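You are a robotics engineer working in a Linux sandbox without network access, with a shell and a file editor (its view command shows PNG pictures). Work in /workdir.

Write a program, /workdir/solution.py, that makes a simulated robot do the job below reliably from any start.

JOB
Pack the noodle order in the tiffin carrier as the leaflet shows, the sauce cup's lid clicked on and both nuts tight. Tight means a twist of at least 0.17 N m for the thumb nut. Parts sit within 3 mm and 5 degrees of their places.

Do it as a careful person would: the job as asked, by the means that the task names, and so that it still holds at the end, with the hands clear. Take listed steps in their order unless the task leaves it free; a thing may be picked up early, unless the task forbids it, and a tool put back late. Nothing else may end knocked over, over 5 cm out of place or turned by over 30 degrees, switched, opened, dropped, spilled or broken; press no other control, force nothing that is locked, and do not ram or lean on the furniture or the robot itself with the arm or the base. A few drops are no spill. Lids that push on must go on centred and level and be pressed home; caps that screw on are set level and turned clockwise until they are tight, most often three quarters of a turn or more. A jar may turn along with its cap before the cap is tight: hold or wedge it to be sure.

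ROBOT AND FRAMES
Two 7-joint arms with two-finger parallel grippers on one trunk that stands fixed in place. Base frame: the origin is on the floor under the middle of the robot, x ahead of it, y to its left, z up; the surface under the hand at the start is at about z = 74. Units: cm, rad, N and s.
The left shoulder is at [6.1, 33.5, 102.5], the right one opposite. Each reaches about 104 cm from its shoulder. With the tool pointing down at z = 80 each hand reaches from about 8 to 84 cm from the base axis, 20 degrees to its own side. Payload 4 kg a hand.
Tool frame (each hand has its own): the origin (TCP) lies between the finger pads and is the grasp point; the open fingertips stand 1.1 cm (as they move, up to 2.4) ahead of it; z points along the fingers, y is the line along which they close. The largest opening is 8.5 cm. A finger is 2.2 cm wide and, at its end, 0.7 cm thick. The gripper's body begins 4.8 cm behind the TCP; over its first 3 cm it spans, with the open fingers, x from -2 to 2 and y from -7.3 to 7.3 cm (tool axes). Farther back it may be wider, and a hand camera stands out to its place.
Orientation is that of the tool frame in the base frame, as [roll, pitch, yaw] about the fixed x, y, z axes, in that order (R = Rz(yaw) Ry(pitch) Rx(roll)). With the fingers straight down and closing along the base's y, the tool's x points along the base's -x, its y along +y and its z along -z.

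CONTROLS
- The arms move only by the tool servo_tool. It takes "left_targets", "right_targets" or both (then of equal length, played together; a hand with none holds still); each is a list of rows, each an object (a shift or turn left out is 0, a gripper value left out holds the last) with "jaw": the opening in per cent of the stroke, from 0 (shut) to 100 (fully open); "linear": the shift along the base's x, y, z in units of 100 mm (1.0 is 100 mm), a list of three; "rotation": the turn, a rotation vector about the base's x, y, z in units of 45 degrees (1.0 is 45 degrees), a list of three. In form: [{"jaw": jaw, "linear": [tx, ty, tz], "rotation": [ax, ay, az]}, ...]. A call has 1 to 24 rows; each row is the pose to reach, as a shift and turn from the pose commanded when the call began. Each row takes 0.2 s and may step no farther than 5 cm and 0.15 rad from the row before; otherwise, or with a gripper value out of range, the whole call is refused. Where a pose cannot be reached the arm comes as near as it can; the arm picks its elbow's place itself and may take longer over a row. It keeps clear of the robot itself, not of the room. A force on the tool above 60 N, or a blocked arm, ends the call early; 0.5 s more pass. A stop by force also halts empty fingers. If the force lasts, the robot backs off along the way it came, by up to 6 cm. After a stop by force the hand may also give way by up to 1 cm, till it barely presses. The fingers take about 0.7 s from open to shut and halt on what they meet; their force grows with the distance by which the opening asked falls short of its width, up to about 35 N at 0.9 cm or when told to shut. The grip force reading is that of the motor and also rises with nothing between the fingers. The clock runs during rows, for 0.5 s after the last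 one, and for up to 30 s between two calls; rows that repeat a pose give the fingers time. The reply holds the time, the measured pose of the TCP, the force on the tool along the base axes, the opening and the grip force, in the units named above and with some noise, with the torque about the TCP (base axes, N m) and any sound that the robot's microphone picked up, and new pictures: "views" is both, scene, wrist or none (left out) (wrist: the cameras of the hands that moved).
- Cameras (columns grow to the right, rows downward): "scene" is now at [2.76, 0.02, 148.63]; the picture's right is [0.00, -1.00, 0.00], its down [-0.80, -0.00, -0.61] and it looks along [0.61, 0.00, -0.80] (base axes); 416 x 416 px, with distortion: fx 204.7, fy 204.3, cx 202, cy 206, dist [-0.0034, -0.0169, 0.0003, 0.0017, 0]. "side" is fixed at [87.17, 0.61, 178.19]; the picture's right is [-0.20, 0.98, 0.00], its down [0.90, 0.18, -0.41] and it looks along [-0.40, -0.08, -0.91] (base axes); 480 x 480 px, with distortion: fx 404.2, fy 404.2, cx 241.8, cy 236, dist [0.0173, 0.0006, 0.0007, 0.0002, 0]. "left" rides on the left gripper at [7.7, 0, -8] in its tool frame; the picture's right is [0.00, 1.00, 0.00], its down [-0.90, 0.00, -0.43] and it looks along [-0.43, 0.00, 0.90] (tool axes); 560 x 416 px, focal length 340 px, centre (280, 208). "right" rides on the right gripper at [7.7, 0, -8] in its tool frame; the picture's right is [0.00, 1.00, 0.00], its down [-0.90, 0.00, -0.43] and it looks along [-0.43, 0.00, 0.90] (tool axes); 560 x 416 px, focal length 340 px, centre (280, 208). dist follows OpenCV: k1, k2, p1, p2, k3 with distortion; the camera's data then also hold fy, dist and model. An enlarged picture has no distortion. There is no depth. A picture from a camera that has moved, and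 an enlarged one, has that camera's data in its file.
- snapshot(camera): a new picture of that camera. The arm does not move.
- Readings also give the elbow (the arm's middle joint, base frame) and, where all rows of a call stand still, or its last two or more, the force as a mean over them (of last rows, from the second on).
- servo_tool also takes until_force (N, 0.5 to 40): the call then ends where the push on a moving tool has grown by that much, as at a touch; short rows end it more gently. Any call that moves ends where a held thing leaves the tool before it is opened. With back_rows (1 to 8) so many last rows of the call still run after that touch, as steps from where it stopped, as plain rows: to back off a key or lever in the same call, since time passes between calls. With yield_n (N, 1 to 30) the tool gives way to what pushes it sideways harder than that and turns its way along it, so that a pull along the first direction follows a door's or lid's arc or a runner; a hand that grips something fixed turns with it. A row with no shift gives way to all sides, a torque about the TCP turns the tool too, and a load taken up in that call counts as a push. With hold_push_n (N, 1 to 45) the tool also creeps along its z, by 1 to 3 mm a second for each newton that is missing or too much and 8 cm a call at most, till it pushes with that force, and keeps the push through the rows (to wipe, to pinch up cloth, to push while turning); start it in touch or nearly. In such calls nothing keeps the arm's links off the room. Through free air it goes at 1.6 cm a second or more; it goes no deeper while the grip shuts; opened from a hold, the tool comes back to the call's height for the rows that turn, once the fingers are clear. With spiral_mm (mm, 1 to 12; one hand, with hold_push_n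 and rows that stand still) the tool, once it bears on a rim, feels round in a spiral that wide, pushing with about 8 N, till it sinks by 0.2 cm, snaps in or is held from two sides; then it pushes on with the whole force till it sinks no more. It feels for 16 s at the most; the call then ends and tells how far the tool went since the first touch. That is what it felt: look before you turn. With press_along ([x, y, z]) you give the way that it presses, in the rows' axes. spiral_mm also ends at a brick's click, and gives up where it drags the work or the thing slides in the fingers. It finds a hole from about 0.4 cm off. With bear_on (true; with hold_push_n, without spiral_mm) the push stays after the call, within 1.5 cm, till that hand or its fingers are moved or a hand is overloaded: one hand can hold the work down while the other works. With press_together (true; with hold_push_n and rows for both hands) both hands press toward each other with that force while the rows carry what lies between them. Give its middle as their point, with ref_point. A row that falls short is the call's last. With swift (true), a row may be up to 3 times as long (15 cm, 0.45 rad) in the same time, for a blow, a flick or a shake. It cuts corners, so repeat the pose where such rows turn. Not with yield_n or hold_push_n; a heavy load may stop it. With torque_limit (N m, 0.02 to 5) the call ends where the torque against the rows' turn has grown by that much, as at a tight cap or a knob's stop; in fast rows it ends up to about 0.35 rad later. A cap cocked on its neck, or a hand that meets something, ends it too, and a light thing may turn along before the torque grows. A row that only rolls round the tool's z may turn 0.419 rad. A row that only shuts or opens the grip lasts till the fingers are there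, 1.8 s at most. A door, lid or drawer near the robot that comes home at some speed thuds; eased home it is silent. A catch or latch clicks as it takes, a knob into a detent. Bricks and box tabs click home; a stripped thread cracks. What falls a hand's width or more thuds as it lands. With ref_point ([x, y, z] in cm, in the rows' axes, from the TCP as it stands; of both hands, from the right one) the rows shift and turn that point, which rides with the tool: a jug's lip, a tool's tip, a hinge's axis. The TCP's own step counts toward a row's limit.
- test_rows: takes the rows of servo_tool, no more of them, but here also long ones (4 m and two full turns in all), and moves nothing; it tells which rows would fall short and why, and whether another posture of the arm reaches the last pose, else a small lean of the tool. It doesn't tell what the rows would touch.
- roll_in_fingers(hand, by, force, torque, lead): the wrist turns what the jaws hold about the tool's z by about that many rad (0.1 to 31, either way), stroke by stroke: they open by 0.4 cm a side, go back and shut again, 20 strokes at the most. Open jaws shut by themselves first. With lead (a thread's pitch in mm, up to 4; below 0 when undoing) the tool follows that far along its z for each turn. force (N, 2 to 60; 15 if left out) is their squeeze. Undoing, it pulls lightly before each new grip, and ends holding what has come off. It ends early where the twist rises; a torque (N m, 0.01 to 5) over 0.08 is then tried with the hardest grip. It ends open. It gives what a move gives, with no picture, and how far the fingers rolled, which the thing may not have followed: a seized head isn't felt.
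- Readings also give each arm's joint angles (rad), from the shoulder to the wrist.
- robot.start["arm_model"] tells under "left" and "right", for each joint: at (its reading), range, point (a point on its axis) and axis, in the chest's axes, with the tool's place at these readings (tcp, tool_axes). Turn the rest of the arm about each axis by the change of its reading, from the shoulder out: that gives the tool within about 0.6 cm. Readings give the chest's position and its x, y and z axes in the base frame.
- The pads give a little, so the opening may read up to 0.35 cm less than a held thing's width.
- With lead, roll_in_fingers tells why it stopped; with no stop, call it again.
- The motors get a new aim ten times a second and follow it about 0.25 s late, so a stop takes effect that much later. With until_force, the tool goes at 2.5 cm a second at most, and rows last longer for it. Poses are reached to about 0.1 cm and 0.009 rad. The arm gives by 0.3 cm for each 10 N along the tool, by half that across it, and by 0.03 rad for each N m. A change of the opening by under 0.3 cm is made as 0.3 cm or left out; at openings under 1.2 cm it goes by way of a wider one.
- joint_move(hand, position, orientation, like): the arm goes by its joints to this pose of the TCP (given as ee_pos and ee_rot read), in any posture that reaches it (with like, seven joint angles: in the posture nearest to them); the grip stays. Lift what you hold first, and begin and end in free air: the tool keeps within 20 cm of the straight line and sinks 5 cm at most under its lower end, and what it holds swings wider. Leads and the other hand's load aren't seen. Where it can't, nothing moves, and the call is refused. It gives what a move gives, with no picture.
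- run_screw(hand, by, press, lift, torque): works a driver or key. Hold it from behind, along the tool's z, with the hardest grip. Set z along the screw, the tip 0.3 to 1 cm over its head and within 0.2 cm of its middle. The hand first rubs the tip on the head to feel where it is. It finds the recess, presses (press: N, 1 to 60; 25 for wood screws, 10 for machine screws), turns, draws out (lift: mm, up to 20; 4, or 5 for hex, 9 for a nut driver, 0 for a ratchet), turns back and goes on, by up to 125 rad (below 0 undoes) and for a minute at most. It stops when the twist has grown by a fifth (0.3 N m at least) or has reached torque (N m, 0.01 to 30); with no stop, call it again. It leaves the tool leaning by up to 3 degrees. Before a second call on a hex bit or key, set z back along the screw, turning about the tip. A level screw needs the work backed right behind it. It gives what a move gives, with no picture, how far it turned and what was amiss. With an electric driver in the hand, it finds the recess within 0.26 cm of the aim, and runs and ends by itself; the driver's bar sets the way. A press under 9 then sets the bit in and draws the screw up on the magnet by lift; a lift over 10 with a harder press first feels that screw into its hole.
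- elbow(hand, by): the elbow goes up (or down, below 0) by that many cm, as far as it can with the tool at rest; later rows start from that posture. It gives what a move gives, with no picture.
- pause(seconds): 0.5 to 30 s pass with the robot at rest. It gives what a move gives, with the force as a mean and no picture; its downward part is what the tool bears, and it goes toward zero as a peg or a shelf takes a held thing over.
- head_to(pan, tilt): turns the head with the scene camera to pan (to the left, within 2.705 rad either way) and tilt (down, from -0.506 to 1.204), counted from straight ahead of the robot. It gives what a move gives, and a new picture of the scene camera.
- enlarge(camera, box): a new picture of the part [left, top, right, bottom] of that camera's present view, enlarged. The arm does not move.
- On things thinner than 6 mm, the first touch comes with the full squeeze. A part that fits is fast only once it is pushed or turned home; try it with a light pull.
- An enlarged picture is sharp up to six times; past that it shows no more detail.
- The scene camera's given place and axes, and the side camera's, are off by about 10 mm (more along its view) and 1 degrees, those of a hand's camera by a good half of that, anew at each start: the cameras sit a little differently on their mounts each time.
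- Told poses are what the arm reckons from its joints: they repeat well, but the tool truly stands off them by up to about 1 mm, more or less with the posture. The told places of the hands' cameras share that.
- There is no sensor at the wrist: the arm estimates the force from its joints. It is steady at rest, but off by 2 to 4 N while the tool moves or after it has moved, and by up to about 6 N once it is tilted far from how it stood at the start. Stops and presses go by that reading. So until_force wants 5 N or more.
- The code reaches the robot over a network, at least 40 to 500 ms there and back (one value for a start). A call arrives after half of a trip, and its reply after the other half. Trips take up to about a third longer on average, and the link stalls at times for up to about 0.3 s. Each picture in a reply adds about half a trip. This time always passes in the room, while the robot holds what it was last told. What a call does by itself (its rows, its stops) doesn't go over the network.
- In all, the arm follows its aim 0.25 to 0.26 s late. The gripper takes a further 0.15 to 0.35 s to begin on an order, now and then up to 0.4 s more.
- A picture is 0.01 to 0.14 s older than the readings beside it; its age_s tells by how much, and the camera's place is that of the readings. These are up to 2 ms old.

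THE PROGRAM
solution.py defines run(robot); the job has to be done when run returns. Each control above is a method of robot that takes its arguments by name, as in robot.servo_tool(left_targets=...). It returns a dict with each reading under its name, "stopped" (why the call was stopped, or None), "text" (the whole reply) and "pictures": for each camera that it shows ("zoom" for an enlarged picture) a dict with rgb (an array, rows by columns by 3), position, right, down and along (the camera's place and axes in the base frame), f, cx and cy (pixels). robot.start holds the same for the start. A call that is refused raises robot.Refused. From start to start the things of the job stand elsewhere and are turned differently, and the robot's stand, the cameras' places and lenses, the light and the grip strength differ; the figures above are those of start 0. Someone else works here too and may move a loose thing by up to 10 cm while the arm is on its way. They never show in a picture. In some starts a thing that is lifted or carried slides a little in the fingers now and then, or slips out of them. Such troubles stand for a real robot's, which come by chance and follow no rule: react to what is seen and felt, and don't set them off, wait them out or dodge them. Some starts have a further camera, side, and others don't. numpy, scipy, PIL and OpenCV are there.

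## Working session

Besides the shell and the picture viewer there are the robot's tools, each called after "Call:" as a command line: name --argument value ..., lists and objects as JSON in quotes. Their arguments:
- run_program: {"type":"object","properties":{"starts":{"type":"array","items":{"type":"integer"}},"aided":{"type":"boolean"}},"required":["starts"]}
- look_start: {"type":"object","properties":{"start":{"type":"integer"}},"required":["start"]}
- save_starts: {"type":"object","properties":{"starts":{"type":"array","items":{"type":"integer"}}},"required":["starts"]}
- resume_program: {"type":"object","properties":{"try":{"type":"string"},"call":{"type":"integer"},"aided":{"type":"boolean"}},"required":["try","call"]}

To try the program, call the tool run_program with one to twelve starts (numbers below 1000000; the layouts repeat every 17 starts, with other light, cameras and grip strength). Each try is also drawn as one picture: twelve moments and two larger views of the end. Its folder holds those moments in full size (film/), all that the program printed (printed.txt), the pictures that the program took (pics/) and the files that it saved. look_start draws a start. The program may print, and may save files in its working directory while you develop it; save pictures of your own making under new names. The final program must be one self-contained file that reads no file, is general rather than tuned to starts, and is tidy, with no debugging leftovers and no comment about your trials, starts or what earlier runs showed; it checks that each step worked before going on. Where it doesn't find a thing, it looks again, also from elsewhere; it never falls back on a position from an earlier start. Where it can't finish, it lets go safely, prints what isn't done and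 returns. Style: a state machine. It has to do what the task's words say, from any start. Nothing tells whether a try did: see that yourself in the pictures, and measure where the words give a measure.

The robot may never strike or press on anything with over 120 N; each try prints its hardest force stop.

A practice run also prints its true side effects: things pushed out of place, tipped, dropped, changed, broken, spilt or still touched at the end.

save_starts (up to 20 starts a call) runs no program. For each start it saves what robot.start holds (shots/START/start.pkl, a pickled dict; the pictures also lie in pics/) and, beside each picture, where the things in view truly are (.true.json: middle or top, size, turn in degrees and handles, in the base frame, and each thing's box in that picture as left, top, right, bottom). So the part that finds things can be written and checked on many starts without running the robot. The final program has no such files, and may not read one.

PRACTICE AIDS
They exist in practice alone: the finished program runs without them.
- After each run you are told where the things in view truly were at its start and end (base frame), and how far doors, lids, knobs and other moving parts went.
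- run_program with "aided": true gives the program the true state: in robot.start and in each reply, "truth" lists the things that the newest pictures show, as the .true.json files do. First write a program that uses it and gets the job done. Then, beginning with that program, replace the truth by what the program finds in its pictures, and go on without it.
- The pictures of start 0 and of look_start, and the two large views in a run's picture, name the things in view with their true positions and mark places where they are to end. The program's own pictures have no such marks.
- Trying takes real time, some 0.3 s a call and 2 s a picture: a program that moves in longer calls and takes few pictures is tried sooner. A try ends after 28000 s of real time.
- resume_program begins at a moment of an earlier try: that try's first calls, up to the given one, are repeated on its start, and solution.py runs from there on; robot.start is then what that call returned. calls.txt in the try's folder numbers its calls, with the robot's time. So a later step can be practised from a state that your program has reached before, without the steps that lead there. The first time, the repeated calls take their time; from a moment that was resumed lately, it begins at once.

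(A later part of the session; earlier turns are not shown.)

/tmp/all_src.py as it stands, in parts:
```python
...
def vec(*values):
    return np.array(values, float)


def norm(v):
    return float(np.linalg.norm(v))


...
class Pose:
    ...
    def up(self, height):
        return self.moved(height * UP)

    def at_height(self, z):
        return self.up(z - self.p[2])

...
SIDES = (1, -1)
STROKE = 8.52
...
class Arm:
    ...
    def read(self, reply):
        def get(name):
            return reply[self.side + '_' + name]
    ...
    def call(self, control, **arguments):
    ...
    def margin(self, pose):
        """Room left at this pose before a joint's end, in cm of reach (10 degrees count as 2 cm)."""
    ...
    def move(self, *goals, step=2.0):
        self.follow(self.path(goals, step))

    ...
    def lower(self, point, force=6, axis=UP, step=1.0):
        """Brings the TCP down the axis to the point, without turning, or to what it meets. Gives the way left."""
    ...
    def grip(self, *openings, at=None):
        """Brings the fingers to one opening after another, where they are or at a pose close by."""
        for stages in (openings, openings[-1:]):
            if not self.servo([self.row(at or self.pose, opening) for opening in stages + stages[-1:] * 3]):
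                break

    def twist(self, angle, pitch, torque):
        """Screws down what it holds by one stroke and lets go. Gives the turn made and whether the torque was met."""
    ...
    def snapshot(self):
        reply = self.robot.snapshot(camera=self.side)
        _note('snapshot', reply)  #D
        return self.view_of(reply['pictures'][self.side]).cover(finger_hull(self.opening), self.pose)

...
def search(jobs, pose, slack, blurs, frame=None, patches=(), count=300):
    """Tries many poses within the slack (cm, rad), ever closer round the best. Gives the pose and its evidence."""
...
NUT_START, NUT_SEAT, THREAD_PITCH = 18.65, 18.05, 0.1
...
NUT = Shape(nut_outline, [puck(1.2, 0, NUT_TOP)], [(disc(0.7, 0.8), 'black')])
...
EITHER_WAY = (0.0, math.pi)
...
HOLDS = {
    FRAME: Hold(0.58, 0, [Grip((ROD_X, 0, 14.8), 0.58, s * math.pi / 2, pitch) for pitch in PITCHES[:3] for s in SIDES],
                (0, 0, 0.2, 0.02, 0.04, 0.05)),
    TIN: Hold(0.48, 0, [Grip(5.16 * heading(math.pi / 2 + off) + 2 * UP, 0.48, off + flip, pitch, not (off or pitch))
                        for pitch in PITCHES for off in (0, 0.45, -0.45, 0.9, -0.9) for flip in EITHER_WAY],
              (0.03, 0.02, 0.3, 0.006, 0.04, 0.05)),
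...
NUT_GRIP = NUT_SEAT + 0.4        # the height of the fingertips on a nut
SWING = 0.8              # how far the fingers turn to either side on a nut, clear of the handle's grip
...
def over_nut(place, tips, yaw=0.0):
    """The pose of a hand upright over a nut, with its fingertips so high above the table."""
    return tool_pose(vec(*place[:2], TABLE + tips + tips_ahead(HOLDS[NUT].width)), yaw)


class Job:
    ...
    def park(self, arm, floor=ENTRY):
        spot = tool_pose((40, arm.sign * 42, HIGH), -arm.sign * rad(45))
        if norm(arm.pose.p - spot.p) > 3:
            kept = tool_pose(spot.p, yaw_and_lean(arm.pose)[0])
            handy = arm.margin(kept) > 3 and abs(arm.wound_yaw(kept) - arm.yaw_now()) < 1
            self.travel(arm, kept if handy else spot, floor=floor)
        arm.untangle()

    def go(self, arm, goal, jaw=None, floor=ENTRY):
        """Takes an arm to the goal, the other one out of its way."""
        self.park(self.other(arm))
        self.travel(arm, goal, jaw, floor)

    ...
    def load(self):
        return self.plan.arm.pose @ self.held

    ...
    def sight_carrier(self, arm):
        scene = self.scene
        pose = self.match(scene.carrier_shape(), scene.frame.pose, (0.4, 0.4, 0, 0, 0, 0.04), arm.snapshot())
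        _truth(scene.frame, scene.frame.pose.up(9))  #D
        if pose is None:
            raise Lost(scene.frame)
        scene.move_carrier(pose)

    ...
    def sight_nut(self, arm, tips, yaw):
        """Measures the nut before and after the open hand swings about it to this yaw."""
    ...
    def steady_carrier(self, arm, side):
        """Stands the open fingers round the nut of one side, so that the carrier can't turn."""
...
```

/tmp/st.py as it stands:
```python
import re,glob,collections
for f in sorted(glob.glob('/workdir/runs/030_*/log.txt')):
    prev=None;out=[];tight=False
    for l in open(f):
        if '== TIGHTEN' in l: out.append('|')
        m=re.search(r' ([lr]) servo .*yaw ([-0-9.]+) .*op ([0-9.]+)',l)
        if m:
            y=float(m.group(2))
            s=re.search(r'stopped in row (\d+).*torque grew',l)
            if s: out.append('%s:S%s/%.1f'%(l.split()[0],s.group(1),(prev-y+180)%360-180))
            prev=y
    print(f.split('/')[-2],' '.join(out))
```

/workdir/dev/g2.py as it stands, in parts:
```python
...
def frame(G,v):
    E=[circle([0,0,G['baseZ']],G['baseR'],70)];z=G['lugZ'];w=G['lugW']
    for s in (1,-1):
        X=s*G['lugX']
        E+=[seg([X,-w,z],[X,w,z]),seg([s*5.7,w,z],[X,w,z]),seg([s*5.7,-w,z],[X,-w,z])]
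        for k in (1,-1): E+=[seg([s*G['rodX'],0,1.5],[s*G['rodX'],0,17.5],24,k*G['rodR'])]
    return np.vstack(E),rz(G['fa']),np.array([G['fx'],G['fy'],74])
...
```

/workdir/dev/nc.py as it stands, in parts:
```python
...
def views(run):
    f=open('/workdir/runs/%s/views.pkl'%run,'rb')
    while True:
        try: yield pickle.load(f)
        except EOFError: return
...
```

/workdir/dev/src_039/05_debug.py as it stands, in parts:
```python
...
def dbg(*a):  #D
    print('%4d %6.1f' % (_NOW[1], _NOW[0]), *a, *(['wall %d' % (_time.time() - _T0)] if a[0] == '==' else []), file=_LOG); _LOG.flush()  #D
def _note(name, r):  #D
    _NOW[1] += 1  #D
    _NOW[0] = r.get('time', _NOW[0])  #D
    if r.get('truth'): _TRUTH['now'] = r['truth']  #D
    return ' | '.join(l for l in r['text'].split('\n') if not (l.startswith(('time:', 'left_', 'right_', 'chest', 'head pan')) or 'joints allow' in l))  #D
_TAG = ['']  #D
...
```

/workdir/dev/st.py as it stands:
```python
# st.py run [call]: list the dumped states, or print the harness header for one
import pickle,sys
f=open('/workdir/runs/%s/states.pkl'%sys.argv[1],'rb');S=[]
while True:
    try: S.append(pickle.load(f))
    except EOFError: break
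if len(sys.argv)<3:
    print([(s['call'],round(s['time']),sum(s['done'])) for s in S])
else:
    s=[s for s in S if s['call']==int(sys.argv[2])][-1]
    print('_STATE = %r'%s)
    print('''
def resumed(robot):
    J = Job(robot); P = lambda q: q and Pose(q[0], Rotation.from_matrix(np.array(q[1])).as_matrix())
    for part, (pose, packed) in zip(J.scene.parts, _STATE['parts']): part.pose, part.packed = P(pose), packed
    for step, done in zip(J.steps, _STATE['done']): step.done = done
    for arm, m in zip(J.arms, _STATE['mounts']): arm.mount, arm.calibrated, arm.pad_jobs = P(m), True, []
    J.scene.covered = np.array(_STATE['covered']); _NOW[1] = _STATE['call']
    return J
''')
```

```bash
cd /workdir; sed -n '612,640p' runs/039_start91/log.txt | cut -c1-260
```

```text
 342  601.8 == SET_ON second nut wall 706
 343  604.3 r servo [ 67.02 -26.41  97.29] yaw 166.8 lean [-0.18 -0.37] F [0.7 0.6 0.2] Tz -0.20 op 0.0 30.1 q467 0.90 1.45 -0.26 q123 0.2 0.8 0.2 sw -7 heard: thud | stopped in row 9 (right hand): the held thing left the tool; the commanded pose is now the me
 343  604.3 SETBACK a part slipped out of the right hand 
 343  604.3 == RECOVER second nut wall 708
 344  605.5 l pause [ 40.01  41.94 105.88] yaw -148.8 lean [0.02 0.15] F [-1.01 -0.09 -0.61] Tz -0.04 op 8.51 0.1 q467 1.71 1.33 -0.24 q123 0.0 0.1 0.3 sw 2 
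 345  606.8 r pause [ 67.02 -26.41  97.3 ] yaw 166.8 lean [-0.18 -0.37] F [0.08 0.96 0.34] Tz -0.16 op 0.0 30.8 q467 0.90 1.45 -0.26 q123 0.2 0.8 0.2 sw -7 
 346  608.7 r servo [ 67.02 -26.41  97.3 ] yaw 166.8 lean [-0.18 -0.37] F [0.07 0.96 0.34] Tz -0.17 op 3.28 0.0 q467 0.90 1.45 -0.26 q123 0.2 0.8 0.2 sw -7 
 347  611.4 r servo [ 39.9  -42.   106.03] yaw 166.9 lean [ 0.09 -0.02] F [ 1.4  2.2 -0.9] Tz -0.12 op 3.28 0.1 q467 1.71 1.33 0.07 q123 -0.0 0.1 0.3 sw -2 
 347  611.4 == CHOOSE second nut wall 713
 347  611.4 == FIND second nut wall 713
 348  614.6 r servo [ 72.81 -29.63  96.41] yaw 150.0 lean [0.01 0.19] F [-0.5  1.1  0.2] Tz -0.12 op 8.48 0.0 q467 0.48 1.66 -0.51 q123 0.1 1.0 0.2 sw -10 
 350  618.2 r servo [ 65.33 -32.71  96.54] yaw 75.2 lean [ 0.06 -0.23] F [-0.5  2.6  0. ] Tz -0.08 op 8.48 0.1 q467 1.04 1.41 -1.61 q123 0.2 0.8 0.5 sw -21 
 351  618.2    candidate second nut  <69.78 -29.24 74.18 yaw -0.1 tilt 6.7> 0.70 
 351  618.2    candidate second nut  <64.07 -15.60 80.41 yaw 4.7 tilt 35.0> 0.39 
 351  618.2    candidate second nut  <71.67 -29.97 80.15 yaw 0.0 tilt 2.2> 0.39 
 351  618.2    candidate second nut  <65.21 -9.81 82.41 yaw -0.1 tilt 7.9> 0.08 
 351  618.2    candidate second nut  <65.52 -7.33 81.07 yaw 0.1 tilt 7.2> 0.08 
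 351  618.2 == CHOOSE second nut wall 720
 351  618.2 == EXAMINE second nut wall 720
 352  620.9 r servo [ 69.14 -31.72  88.39] yaw 74.8 lean [-0.38  0.14] F [-1.6  0.2 -0.7] Tz -0.03 op 8.48 0.1 q467 0.97 1.32 -1.64 q123 0.2 0.9 0.5 sw -22 
 354  624.7 r servo [ 70.42 -29.45  95.77] yaw 153.6 lean [-0.34  0.17] F [-0.6 -0.2  0.3] Tz -0.13 op 8.48 0.1 q467 0.72 1.53 -0.44 q123 0.1 0.9 0.2 sw -10 
 355  628.0 r servo [ 71.67 -27.27  88.49] yaw -135.1 lean [-0.3   0.43] F [-0.1  1.5 -0.1] Tz 0.00 op 8.48 0.0 q467 0.77 1.39 0.70 q123 0.1 1.0 0.0 sw 1 
 357  632.4 r servo [ 68.52 -26.93  88.6 ] yaw -60.1 lean [0.59 0.23] F [-1.   2.2 -0.9] Tz -0.21 op 8.48 0.0 q467 0.96 1.28 1.91 q123 0.0 0.9 -0.2 sw 11 
 358  632.4    match 0.88 <69.78 -29.13 74.11 yaw 0.1 tilt 0.2> moved [ 0.    0.11 -0.08] [ 6.19 -2.68  0.14]
 358  632.4    TRUTH thumb nut [69.8, -29.2, 74.7] 148.0 0 [74.0, 75.4]
 358  632.4 == PLAN second nut wall 732
 358  632.4    plan right packs <69.78 -29.13 74.00 yaw -104.9 tilt 0.0> -> <55.85 -8.37 92.65 yaw 61.9 tilt 0.0> lean 0 4.65
 358  632.4 == SIGHT second nut wall 733
 359  637.5 r servo [ 62.17 -17.65  96.5 ] yaw -179.2 lean [0.49 0.29] F [-0.4  1.   0.3] Tz -0.13 op 8.48 0.2 q467 1.08 1.36 -0.15 q123 0.4 0.7 0.2 sw -7 
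```

```bash
cd /workdir; sed -n '1085,1150p' runs/039_start91/log.txt | grep -v "match" | sed 's/q467.*sw -\?[0-9]*//' | cut -c1-330
```

```text
 665 1438.1    TRUTH thumb nut [55.7, -8.5, 92.7] 68.0 0 [92.0, 93.4]
 665 1438.1    TRUTH thumb nut [62.5, 3.3, 92.7] 47.0 0 [92.0, 93.4]
 666 1441.0 l servo [62.48  3.25 94.84] yaw 105.9 lean [-0.28 -0.05] F [-0.71 -0.8  -1.19] Tz -0.11 op 2.4 34.8  
 667 1452.9 l roll_ [62.49  3.22 94.85] yaw 103.8 lean [-0.16 -0.07] F [-0.03 -0.86 -1.51] Tz 0.00 op 3.65 0.0  fingers rolled: 0.017 | strokes: 2 | stopped: the twist at the wrist rose to the torque asked for
 667 1452.9    screwed 2221 1 92.023
 669 1454.9 l servo [62.51  3.26 94.84] yaw 106.1 lean [-0.25  0.02] F [-0.1 -1.4 -1.6] Tz 0.05 op 3.33 0.0  
 670 1454.9    TRUTH thumb nut [55.7, -8.5, 92.7] 68.0 0 [92.0, 93.4]
 670 1454.9    TRUTH thumb nut [62.5, 3.3, 92.7] 39.0 0 [92.0, 93.4]
 671 1457.7 l servo [62.45  3.35 94.84] yaw 106.2 lean [ 0.22 -0.15] F [ 0.21 -1.31 -1.47] Tz 0.07 op 2.32 37.7  
 672 1470.5 l roll_ [62.53  3.37 94.84] yaw 86.4 lean [ 0.11 -0.1 ] F [ 0.66 -0.65 -1.37] Tz -0.05 op 3.47 0.2  fingers rolled: 0.279 | strokes: 2 | stopped: the twist at the wrist rose to the torque asked for
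 672 1470.5    screwed 2241 2 91.951
 673 1471.8 l servo [62.5   3.39 97.35] yaw 86.4 lean [-0.01 -0.21] F [-0.7 -0.2 -1.4] Tz -0.11 op 3.47 0.1  
 674 1473.1 r servo [55.51 -8.9  97.55] yaw 60.1 lean [ 24.8  -14.23] F [ 2.1  0.9 -2.2] Tz -0.39 op 3.28 0.0  
 675 1476.1 r servo [ 39.94 -42.   106.02] yaw 60.0 lean [0.3  0.06] F [0.2 1.4 0.6] Tz -0.21 op 3.28 0.0  
 675 1476.1    TRUTH thumb nut [55.5, -8.5, 92.7] 67.0 0 [92.0, 93.4]
 675 1476.1    TRUTH thumb nut [62.5, 3.2, 92.7] 15.0 0 [92.0, 93.4]
 675 1476.1    TRUTH tiffin frame [59.0, -2.6, 83.6] -121.0 0 [74.0, 93.3]
 675 1476.1 == CHOOSE first nut wall 2053
 675 1476.1 == TIGHTEN second nut wall 2053
 676 1479.6 l servo [ 40.01  42.   106.02] yaw 86.4 lean [-0.01 -0.09] F [-0.1 -0.4 -0.6] Tz -0.08 op 3.47 0.0  
 677 1482.9 r servo [ 48.23 -24.58 101.36] yaw 154.2 lean [ 0.09 -0.3 ] F [-0.7 -1.8 -0.8] Tz -0.03 op 8.51 0.1  
 678 1486.2 r servo [55.76 -8.54 97.1 ] yaw -119.4 lean [-0.11  0.16] F [ 0.4 -0.4  0.3] Tz -0.07 op 8.51 0.1  
 679 1486.2    TRUTH tiffin frame [59.0, -2.6, 83.6] -121.0 0 [74.0, 93.3]
 681 1489.5 r servo [55.48 -8.44 97.07] yaw -165.6 lean [ 0.1  -0.03] F [ 0.5  0.3 -0.1] Tz -0.10 op 3.28 0.2  
 682 1489.5    TRUTH thumb nut [55.5, -8.5, 92.7] 67.0 0 [92.0, 93.4]
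 682 1489.5    TRUTH thumb nut [62.5, 3.2, 92.7] 15.0 0 [92.0, 93.4]
 683 1495.2 l servo [62.83  3.71 97.95] yaw -120.7 lean [-24.75  14.77] F [-1.7 -1.6 -0.1] Tz -0.02 op 3.2 0.2  
 685 1496.8 l servo [62.73  3.58 98.04] yaw -121.2 lean [-24.63  14.97] F [-1.5 -2.   0.1] Tz -0.10 op 3.2 0.1  
 686 1499.0 l servo [62.75  3.61 94.98] yaw -121.2 lean [-24.63  14.97] F [-0.8 -1.9  2. ] Tz -0.04 op 3.2 0.0  
 687 1500.8 r servo [55.61 -8.43 94.82] yaw -165.4 lean [ 0.1  -0.03] F [0.6 0.5 1.2] Tz -0.12 op 3.28 0.1  
 689 1504.8 r servo [55.54 -8.36 94.82] yaw -73.5 lean [ 0.28 -0.13] F [ 0.9  1.2 -1.5] Tz -0.13 op 3.28 0.1  
 690 1504.8    TRUTH thumb nut [55.5, -8.5, 92.7] 67.0 0 [92.0, 93.4]
 690 1504.8    TRUTH thumb nut [62.5, 3.2, 92.7] 15.0 0 [92.0, 93.4]
 691 1507.7 r servo [55.51 -8.35 94.88] yaw -74.0 lean [-0.39 -0.08] F [ 1.12  0.64 -1.71] Tz -0.24 op 2.32 37.9  
 692 1517.4 r roll_ [55.53 -8.36 94.86] yaw -162.7 lean [-0.06  0.1 ] F [0.11 1.83 0.43] Tz 0.00 op 3.47 0.1  fingers rolled: 1.553 | strokes: 2
 692 1517.4    screwed 2132 0 92.097
 694 1521.2 r servo [55.49 -8.45 94.83] yaw -73.9 lean [-0.16 -0.26] F [ 0.6  1.7 -0.4] Tz -0.18 op 3.2 0.0  
 695 1521.2    TRUTH thumb nut [55.5, -8.5, 92.7] -19.0 0 [92.0, 93.4]
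 695 1521.2    TRUTH thumb nut [62.5, 3.2, 92.7] 15.0 0 [92.0, 93.4]
 696 1524.3 r servo [55.49 -8.36 94.89] yaw -73.4 lean [0.36 0.2 ] F [ 0.22  1.9  -0.42] Tz -0.19 op 2.4 37.8  
 697 1538.8 r roll_ [55.46 -8.33 94.87] yaw -113.8 lean [0.65 0.06] F [ 0.66  0.96 -0.49] Tz -0.18 op 3.6 0.0  fingers rolled: 0.646 | strokes: 2 | stopped: the twist at the wrist rose to the torque asked for
 697 1538.8    screwed 2173 1 92.079
 699 1541.3 r servo [55.5  -8.38 94.81] yaw -73.3 lean [0.1  0.06] F [0.2 1.4 0.8] Tz -0.08 op 3.28 0.1  
 700 1541.3    TRUTH thumb nut [55.4, -8.5, 92.7] -42.0 0 [92.0, 93.4]
 700 1541.3    TRUTH thumb nut [62.5, 3.2, 92.7] 16.0 0 [92.0, 93.4]
 701 1544.2 r servo [55.42 -8.28 94.84] yaw -74.0 lean [ 0.25 -0.02] F [2.14 3.17 1.74] Tz -0.20 op 2.32 37.9  
 702 1555.9 r roll_ [55.42 -8.25 94.82] yaw -79.7 lean [ 0.21 -0.17] F [0.6  0.34 0.66] Tz -0.16 op 3.47 0.1  fingers rolled: 0.035 | strokes: 2 | stopped: the twist at the wrist rose to the torque asked for
 702 1555.9    screwed 2179 2 92.095
 703 1557.2 r servo [55.37 -8.3  97.37] yaw -79.7 lean [ 0.21 -0.17] F [ 0.1  0.2 -0.6] Tz -0.09 op 3.47 0.1  
 704 1558.6 l servo [62.78  3.61 97.47] yaw -121.2 lean [-24.63  14.97] F [-0.2 -2.6  1.4] Tz -0.16 op 3.2 0.1  
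 705 1561.9 l servo [ 39.93  42.05 106.  ] yaw -121.1 lean [ 0.24 -0.04] F [-0.4  0.  -1. ] Tz -0.11 op 3.2 0.1  
 705 1561.9    TRUTH thumb nut [55.4, -8.5, 92.7] -43.0 0 [92.0, 93.4]
 705 1561.9    TRUTH thumb nut [62.5, 3.2, 92.7] 16.0 0 [92.0, 93.4]
 705 1561.9    TRUTH tiffin frame [59.0, -2.6, 83.6] -121.0 0 [74.0, 93.3]
 705 1561.9 == CHOOSE second nut wall 2233
 705 1561.9 == FINISH  wall 2233
 706 1563.9 r servo [55.38 -8.3  97.37] yaw -79.7 lean [ 0.21 -0.17] F [ 0.06  0.58 -0.82] Tz -0.07 op 4.4 0.0  
```

```bash
cd /workdir/dev; cat > dr.py <<'EOF'
# drift of the contents while the nuts are tightened
import pickle,glob,sys,re,numpy as np
for run in sorted(sum((glob.glob('/workdir/runs/%s*'%a) for a in sys.argv[1:]),[])):
    try: f=open(run+'/views.pkl','rb')
    except: continue
    rows=[]
    while True:
        try: d=pickle.load(f)
        except EOFError: break
        if not d['tag'].startswith('TIGHTEN'): continue
        T={t['name']:t for t in d['truth'] or []}
        if all(n in T for n in ('noodle nest','chilli sauce cup','tiffin frame')):
            rows.append((d['call'],[np.array(T[n]['centre'][:2])-T['tiffin frame']['centre'][:2] for n in ('noodle nest','chilli sauce cup')]))
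    L=open(run+'/log.txt').read().split('\n'); seq=[];cur=None
    for l in L:
        if '== TIGHTEN' in l: seq.append([l.split()[4][0]])
        m=re.search(r'screwed (\d+) (\d)',l)
        if m and seq: seq[-1].append('%s%s'%(m[1],'*' if m[2]!='0' else ''))
    if not rows: continue
    print(run[-11:],'drift %.1f %.1f'%tuple(np.linalg.norm(rows[-1][1][k]-rows[0][1][k]) for k in (0,1)),' | '.join(s[0]+' '+' '.join(s[1:][-4:] if any('*' in x for x in s) else s[-1:]) for s in seq))
EOF
./py dr.py 03
```

```text
030_start34 drift 0.1 0.1 f f | s s | s s | s s | s s | s s | s s | f f
030_start38 drift 0.1 0.0 f f | s s | f f
030_start40 drift 0.1 0.1 f f | s s | s s | f f | f f | f f | f f | f f | f f
030_start47 drift 0.1 0.6 f f | s s | s s | f f
030_start50 drift 0.1 0.1 f f | s s | s s | s s | f f
/030_start7 drift 0.1 0.1 f f | s s | f f | f f
031_start35 drift 0.0 0.0 f f | f f | s s | s s | s s | s s | f f
031_start36 drift 0.1 0.0 f f | f f | s s | s s | s s | s s | f f
031_start37 drift 0.1 0.1 f f | f f | f f | s s | s s | s s | f f
031_start39 drift 0.1 0.1 f f | f f | f f | s s | s s | s s | f f
031_start42 drift 0.0 0.0 f f | f f | s s | s s | s s | f f
031_start43 drift 2.4 1.0 f f | f f | s s | s s | s s | s s | f f
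031_start44 drift 0.1 0.1 f f
031_start46 drift 0.4 0.4 f f | f f | f f | s s | s s | s s | f f
031_start48 drift 2.6 2.3 f f | f f | s s | s s | s s | s s | f f
031_start49 drift 2.5 2.2 f f | f f | s s | s s | s s | s s | f f
031_start51 drift 0.0 0.0 f f | f f | s s | s s | s s | f f
036_start55 drift 0.1 0.0 f 1776 | s 2044 | f 2042 2131 2220* 2241* | s 2065* 2092*
036_start57 drift 0.0 0.0 f 1778 | s 2043 | f 2133 2222 2226* 2246* | s 2132 2147* 2163*
036_start58 drift 0.1 0.0 f 1776 | s 2042 | f f | f f | f f | f f | f f | f f | f f | f f | f f | f f | f f
036_start61 drift 0.1 0.0 f 1777 | s 2044 | f 2042 2131 2220* 2225* | s 2133 2151* 2180*
036_start65 drift 0.1 0.0 f 1776 | s 2042 | f 2131 2219 2225* 2235* | s 2131 2139* 2154*
036_start66 drift 0.1 0.0 f 1776 | s 2044 | f 2043 2132 2215* 2216* | s 2132 2137* 2138*
036_start67 drift 0.1 0.1 f 1776 | s 2042 | f 2132 2220 2241* 2242* | s 2131 2153* 2159*
037_start69 drift 0.1 0.1 f 1776 | s 1777 1866 1877* 1890* | f f
037_start71 drift 0.1 0.1 f 1776 | s 2045 | f f
037_start73 drift 0.1 0.1 f 1776 | s 2044 | f f
037_start75 drift 0.1 0.2 f 1775 | s 2042 | f f
037_start77 drift 0.1 0.1 f 1775 | s 1865 1954 1957* 1962* | f f
037_start79 drift 0.0 0.1 f 1775 | s 2042 | f f
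037_start81 drift 0.1 0.0 f 1776 | s 1776 1865 1886* 1890* | f f
037_start85 drift 0.1 0.1 f 1775 | s 2043 | f f
039_start86 drift 0.1 0.1 f 1777 | s 2044 | f 2133 2221 2236* 2251* | s 2132 2161* 2174*
039_start87 drift 0.1 0.0 f 1776 | s 2042 | f 1989* 2078 2080* 2084* | s 2309 2398 2432* 2442*
039_start88 drift 0.1 0.1 f 1776 | s 2041 | f 2043 2131 2215* 2219* | s 2130 2140* 2153*
039_start89 drift 0.1 0.1 f 1776 | s 2042 | f 2131 2220 2238* 2251* | s 2131 2154* 2160*
039_start90 drift 0.2 0.1 f 1776 | s 2043 | f 2042 2130 2218* 2232* | s 2132 2150* 2161*
039_start91 drift 1.7 1.4 f 1775 | s 2044 | f 2130 2219 2221* 2241* | s 2132 2173* 2179*
039_start92 drift 0.0 0.1 f 1777 | s 2043 | f 2131 2220 2238* 2259* | s 2132 2147* 2156*
039_start93 drift 0.1 0.0 f 1777 | s 1776 1864 1882* 1885* | f 1866 1876* 1881*
```

```bash
cd /workdir; for r in 031_start43 031_start48 031_start49; do echo $r; grep "== TIGHTEN\|screwed" runs/$r/log.txt | awk '{printf "%s ", ($3=="==")? "| "$1" "$5 : $1":"$4$5}' | cut -c1-1500; echo; done
```

```text
031_start43
| 337 first | 414 first | 483 second | 567 second | 656 second | 745 second | 774 first 

031_start48
| 399 first | 478 first | 544 second | 626 second | 709 second | 786 second | 848 first 

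031_start49
| 347 first | 426 first | 490 second | 568 second | 646 second | 724 second | 763 first 
```

```bash
cd /workdir/dev; cat > /tmp/t.py <<'EOF'
import pickle,glob,sys,numpy as np
for run in ('031_start43','031_start48','031_start49','030_start47','031_start46'):
    f=open('/workdir/runs/%s/views.pkl'%run,'rb');last=None;out=[]
    tm={int(l.split()[0]):float(l.split()[1]) for l in open('/workdir/runs/%s/log.txt'%run) if l[:4].strip().isdigit()}
    while True:
        try: d=pickle.load(f)
        except EOFError: break
        if not d['tag'].startswith('TIGHTEN'): continue
        T={t['name']:t for t in d['truth'] or []}
        if all(n in T for n in ('noodle nest','chilli sauce cup','tiffin frame')):
            p=np.array([np.array(T[n]['centre'][:2])-T['tiffin frame']['centre'][:2] for n in ('noodle nest','chilli sauce cup')])
            if last is None or np.abs(p-last).max()>0.15:
                out.append('%d(%.0fs,%s) %s'%(d['call'],tm.get(d['call'],0),d['tag'][8],np.round(p.ravel(),1))); last=p
    print(run,*out,sep='\n  ')
EOF
./py /tmp/t.py
```

```text
031_start43
  340(534s,f) [0.  0.1 0.2 0.1]
  730(0s,s) [0.  0.9 0.2 0.3]
  778(1489s,f) [0.2 2.5 0.5 1.1]
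031_start48
  403(726s,f) [-0.2  0.1  0.   0. ]
  774(0s,s) [0.5 1.1 0.5 0.6]
  809(0s,s) [1.3 2.1 1.4 1.7]
  824(0s,s) [1.5 2.  1.5 1.7]
031_start49
  351(629s,f) [ 0.  -0.1  0.1  0. ]
  740(0s,s) [0.3 0.3 0.3 0.2]
  752(0s,s) [0.8 1.5 0.8 0.8]
  767(1582s,f) [1.  2.2 1.1 1.3]
  781(0s,f) [1.1 2.1 1.4 1.7]
  794(0s,f) [1.3 2.  1.6 1.6]
030_start47
  345(553s,f) [-0.2  0.1  0.  -0.2]
  450(1013s,s) [-0.1  0.  -0.2 -0.7]
031_start46
  382(697s,f) [-0.1  0.   0.1  0.1]
  819(0s,f) [0.3 0.1 0.5 0.1]
```

```bash
cd /workdir/dev; cat build.py; ./py st.py 039_start91
```

```text
import sys,glob,re
# build.py [final] [test.py]
final='final' in sys.argv
extra=[a for a in sys.argv[1:] if a.endswith('.py')]
s=''.join(open(f).read() for f in sorted(glob.glob('/workdir/dev/src/*.py'))+extra)
if final:
    s='\n'.join(l for l in s.split('\n') if not l.rstrip().endswith('#D'))
    s=re.sub(r'\n{4,}','\n\n\n',s).strip('\n')+'\n'
open('/workdir/solution.py','w').write(s)
compile(s,'solution.py','exec')
[(31, 55, 0), (51, 110, 0), (51, 110, 1), (75, 154, 2), (109, 214, 3), (134, 254, 4), (153, 283, 5), (182, 330, 6), (202, 369, 6), (221, 401, 7), (241, 431, 8), (247, 439, 9), (266, 466, 10), (291, 503, 11), (303, 530, 11), (322, 561, 12), (333, 584, 12), (347, 611, 12), (351, 618, 12), (380, 675, 13), (494, 982, 13), (625, 1340, 13), (675, 1476, 14), (705, 1562, 15)]
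```

```bash
cd /workdir/dev; ./py st.py 039_start91 625 > h91.py; cat > e1.py <<'EOF'

def _watch(J, tag, seconds=25):
    def rel():
        r = J.arms[0].robot.snapshot(camera='scene'); _note('snapshot', r)
        T = {t['name']: t for t in r['truth']}
        return vec(*T['noodle nest']['centre'][:2], *T['chilli sauce cup']['centre'][:2]), [(t['yaw'], t['centre'][2]) for t in r['truth'] if t['name'] == 'thumb nut']
    a = rel(); J.arms[0].call('pause', seconds=seconds); b = rel()
    dbg('WATCH', tag, a[0], 'drift', b[0] - a[0], b[1])

def _turn(self, side, stages):
    self.step = step = self.steps[-2 if side > 0 else -1]; scene, nut = self.scene, step.part
    _TAG[0] = 'TIGHTEN'
    turner, holder = self.arms[::step.side]
    hold, place = HOLDS[NUT], self.place().p
    across = max((scene.frame.pose.yaw + flip for flip in EITHER_WAY),
                 key=lambda yaw: min(turner.margin(over_nut(place, 19, yaw + s * SWING)) for s in SIDES))
    self.go(turner, over_nut(place, 20.7, across), STROKE)
    self.sight_carrier(turner)
    nut.pose = self.place().at_height(nut.pose.p[2])
    self.sight_nut(turner, 20.7, across - SWING)
    self.steady_carrier(holder, -step.side)
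    turner.lower(over_nut(nut.pose.p, NUT_GRIP).p)
    for torque, need, most, watch in stages:
        halts = 0
        for _ in range(most):
            self.sight_nut(turner, NUT_GRIP, across + SWING)
            turner.grip(hold.width + 0.4, hold.width, 0, at=over_nut(nut.pose.p, NUT_GRIP, across + SWING))
            try: turn, firm = turner.twist(2 * SWING - 0.05, THREAD_PITCH, torque)
            except Setback: turn, firm = 0, True
            nut.screwed, halts = nut.screwed + turn, halts + 1 if firm else 0
            dbg('   screwed', side, torque, '%.0f' % math.degrees(nut.screwed), halts, '%.3f' % nut.pose.p[2])
            if halts >= need: break
        if watch: _watch(self, (side, torque))
    for arm in (turner, holder):
        arm.move(arm.pose.up(2.5))
    self.park(holder)

def run(robot):
    J = resumed(robot)
    for nut, s in zip(J.scene.nuts, _STATE['screwed']): nut.screwed = s
    for side, stages in PLAN: _turn(J, side, stages)
    _watch(J, 'end')
EOF
cat > pl.py <<'EOF'
PLAN = [(1, [(0.08, 2, 9, True), (0.15, 1, 2, True), (0.2, 1, 2, True), (0.25, 1, 2, True), (0.25, 1, 2, True), (0.3, 1, 2, True)]), (-1, [(0.08, 1, 3, True), (0.25, 2, 4, False)])]
EOF
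cd ..; python3 dev/build.py dev/h91.py dev/e1.py dev/pl.py; sed -n 620,628p runs/039_start91/calls.txt | cut -c1-150; grep -n "^ 62[3-6] " runs/039_start91/log.txt | cut -c1-100
```

```text
620 1323.5 s enlarge
621 1326.2 s servo_tool
622 1333.5 s roll_in_fingers
623 1334.8 s servo_tool
624 1336.2 s servo_tool
625 1339.5 s servo_tool
626 1342.5 s servo_tool
627 1345.8 s servo_tool
628 1349.1 s servo_tool
1023: 623 1334.8 r servo [55.69 -8.44 97.37] yaw -161.7 lean [0.36 0.3 ] F [ 0.1  2.1 -2. ] Tz -0.21
1024: 624 1336.2 l servo [62.68  3.96 97.45] yaw -119.5 lean [-24.77  13.69] F [-0.5 -0.4  0.2] Tz -
1025: 625 1339.5 l servo [ 40.03  42.03 106.  ] yaw -119.5 lean [-0.27  0.11] F [ 0.3 -0.1 -0.8] Tz 
1026: 625 1339.5    TRUTH thumb nut [55.7, -8.5, 92.7] 68.0 0 [92.0, 93.4]
1027: 625 1339.5    TRUTH thumb nut [62.5, 3.2, 92.8] 119.0 0 [92.1, 93.5]
1028: 625 1339.5    TRUTH tiffin frame [59.1, -2.6, 83.6] -120.0 0 [74.0, 93.3]
1029: 625 1339.5 == CHOOSE second nut wall 1821
1030: 625 1339.5 == TIGHTEN first nut wall 1821
1031: 626 1342.5 r servo [ 39.96 -41.99 105.92] yaw -161.8 lean [-0.23  0.04] F [-0.2  2.6 -1.7] Tz 
```

Call:
resume_program --try "039_start91" --call 625 --aided true

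```text
start 91: the program ran to its end; ended at 1861 s after 129 calls; force stops 0; side effects: none; picture: runs/040_start91/film.png
truly, at the start (base frame, cm): tiffin frame middle [59.1, -2.6, 83.6], turned -119.0 degrees; green tin middle [46.3, 25.5, 76.6], turned -96.0 degrees; yellow tin middle [63.0, -23.8, 76.6], turned -90.0 degrees; red tin middle [61.7, 17.3, 76.6], turned -88.0 degrees; meatball skewer middle [38.2, 3.1, 75.8], turned 125.0 degrees; noodle nest middle [44.0, -11.3, 76.2], turned 171.0 degrees; chilli sauce cup middle [47.0, -40.0, 75.4], turned 97.0 degrees; tiffin lid middle [47.2, -22.7, 75.2], turned 19.0 degrees; carrying handle middle [66.2, 31.0, 77.5], turned -21.0 degrees; cup lid middle [55.7, -37.0, 74.5], turned -155.0 degrees; thumb nut middle [78.8, -37.8, 74.7], turned 171.0 degrees; thumb nut middle [65.0, -37.8, 74.7], turned 68.0 degrees; serving board middle [43.7, -2.7, 74.4], turned -88.0 degrees; leaflet middle [82.7, -5.1, 87.3], turned -96.0 degrees
truly, at the end (base frame, cm): tiffin frame middle [59.0, -2.7, 83.6], turned -121.0 degrees; green tin middle [58.9, -2.7, 77.4], turned -121.0 degrees; yellow tin middle [59.0, -2.6, 82.2], turned -121.0 degrees; red tin middle [59.0, -2.5, 87.0], turned 59.0 degrees; meatball skewer middle [58.8, -2.8, 76.8], turned -120.0 degrees; noodle nest middle [57.6, -2.3, 81.7], turned 174.0 degrees; chilli sauce cup middle [58.0, -2.2, 86.5], turned 99.0 degrees; tiffin lid middle [59.0, -2.6, 90.2], turned 18.0 degrees; carrying handle middle [59.0, -2.7, 93.4], turned 59.0 degrees; cup lid middle [58.0, -2.2, 87.8], turned -156.0 degrees; thumb nut middle [55.5, -8.5, 92.7], turned -43.0 degrees; thumb nut middle [62.5, 3.2, 92.7], turned 23.0 degrees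; serving board middle [43.7, -2.7, 74.4], turned -88.0 degrees; leaflet middle [82.7, -5.1, 87.3], turned -96.0 degrees; noodle tray middle [57.0, 66.5, 74.9], turned -90.0 degrees
```

```bash
cd /workdir; grep "screwed\|WATCH\|roll_" runs/040_start91/log.txt | sed 's/\[.*Tz/Tz/; s/q467.*sw -\?[0-9]*//; s/the twist at the wrist//' | cut -c1-190
```

```text
 642 1377.6 l roll_ Tz -0.14 op 3.55 0.0  fingers rolled: 1.553 | strokes: 2
 642 1377.6    screwed 1 0.08 1864 0 92.099
 647 1391.7 l roll_ Tz -0.09 op 3.52 0.1  fingers rolled: 1.553 | strokes: 2
 647 1391.7    screwed 1 0.08 1952 0 92.109
 652 1405.6 l roll_ Tz -0.05 op 3.6 0.2  fingers rolled: 1.553 | strokes: 2
 652 1405.6    screwed 1 0.08 2041 0 92.060
 657 1419.6 l roll_ Tz -0.02 op 3.47 0.1  fingers rolled: 1.553 | strokes: 2
 657 1419.6    screwed 1 0.08 2130 0 92.042
 662 1442.8 l roll_ Tz -0.03 op 3.65 0.1  fingers rolled: 0.803 | strokes: 2 | stopped:  rose to the torque asked for
 662 1442.8    screwed 1 0.08 2161 1 92.030
 667 1459.5 l roll_ Tz -0.03 op 3.52 0.1  fingers rolled: 0.035 | strokes: 2 | stopped:  rose to the torque asked for
 667 1459.5    screwed 1 0.08 2163 2 91.976
 670 1485.7 WATCH (1, 0.08) [59.1 -2.5 59.2 -2.4] drift [0. 0. 0. 0.] [(68.0, 92.7), (65.0, 92.7)]
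 675 1502.4 l roll_ Tz -0.05 op 3.52 0.0  fingers rolled: 0.209 | strokes: 2 | stopped:  rose to the torque asked for
 675 1502.4    screwed 1 0.15 2177 1 91.914
 678 1528.5 WATCH (1, 0.15) [59.1 -2.6 59.1 -2.4] drift [0. 0. 0. 0.] [(68.0, 92.7), (53.0, 92.7)]
 683 1545.7 l roll_ Tz -0.07 op 3.55 0.0  fingers rolled: 0.035 | strokes: 2 | stopped:  rose to the torque asked for
 683 1545.7    screwed 1 0.2 2189 1 91.924
 686 1571.8 WATCH (1, 0.2) [59.1 -2.6 59.1 -2.4] drift [0. 0. 0. 0.] [(67.0, 92.7), (36.0, 92.7)]
 691 1588.5 l roll_ Tz -0.01 op 3.47 0.0  fingers rolled: 0.035 | strokes: 2 | stopped:  rose to the torque asked for
 691 1588.5    screwed 1 0.25 2196 1 91.897
 694 1614.6 WATCH (1, 0.25) [59.1 -2.5 59.1 -2.3] drift [0. 0. 0. 0.] [(65.0, 92.7), (25.0, 92.7)]
 699 1631.2 l roll_ Tz -0.06 op 3.6 0.1  fingers rolled: 0.035 | strokes: 2 | stopped:  rose to the torque asked for
 699 1631.2    screwed 1 0.25 2206 1 91.896
 702 1657.3 WATCH (1, 0.25) [59.1 -2.5 59.1 -2.3] drift [0. 0. 0. 0.] [(65.0, 92.7), (22.0, 92.7)]
 707 1674.6 l roll_ Tz -0.01 op 3.6 0.1  fingers rolled: 0.035 | strokes: 2 | stopped:  rose to the torque asked for
 707 1674.6    screwed 1 0.3 2220 1 91.875
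 710 1700.8 WATCH (1, 0.3) [59.  -2.6 59.1 -2.4] drift [0. 0. 0. 0.] [(64.0, 92.7), (19.0, 92.7)]
 730 1750.6 r roll_ Tz -0.16 op 3.52 0.1  fingers rolled: 0.035 | strokes: 2 | stopped:  rose to the torque asked for
 730 1750.6    screwed -1 0.08 2044 1 92.098
 733 1776.8 WATCH (-1, 0.08) [59.  -2.6 59.  -2.3] drift [0. 0. 0. 0.] [(66.0, 92.7), (20.0, 92.7)]
 738 1791.0 r roll_ Tz -0.03 op 3.47 0.0  fingers rolled: 1.553 | strokes: 2
 738 1791.0    screwed -1 0.25 2133 0 92.076
 743 1811.7 r roll_ Tz 0.00 op 3.6 0.1  fingers rolled: 0.559 | strokes: 2 | stopped:  rose to the torque asked for
 743 1811.7    screwed -1 0.25 2138 1 92.105
 748 1828.1 r roll_ Tz -0.04 op 3.47 0.0  fingers rolled: 0.035 | strokes: 2 | stopped:  rose to the torque asked for
 748 1828.1    screwed -1 0.25 2142 2 92.065
 754 1860.4 WATCH end [57.6 -2.3 58.  -2.2] drift [0. 0. 0. 0.] [(-43.0, 92.7), (23.0, 92.7)]
```

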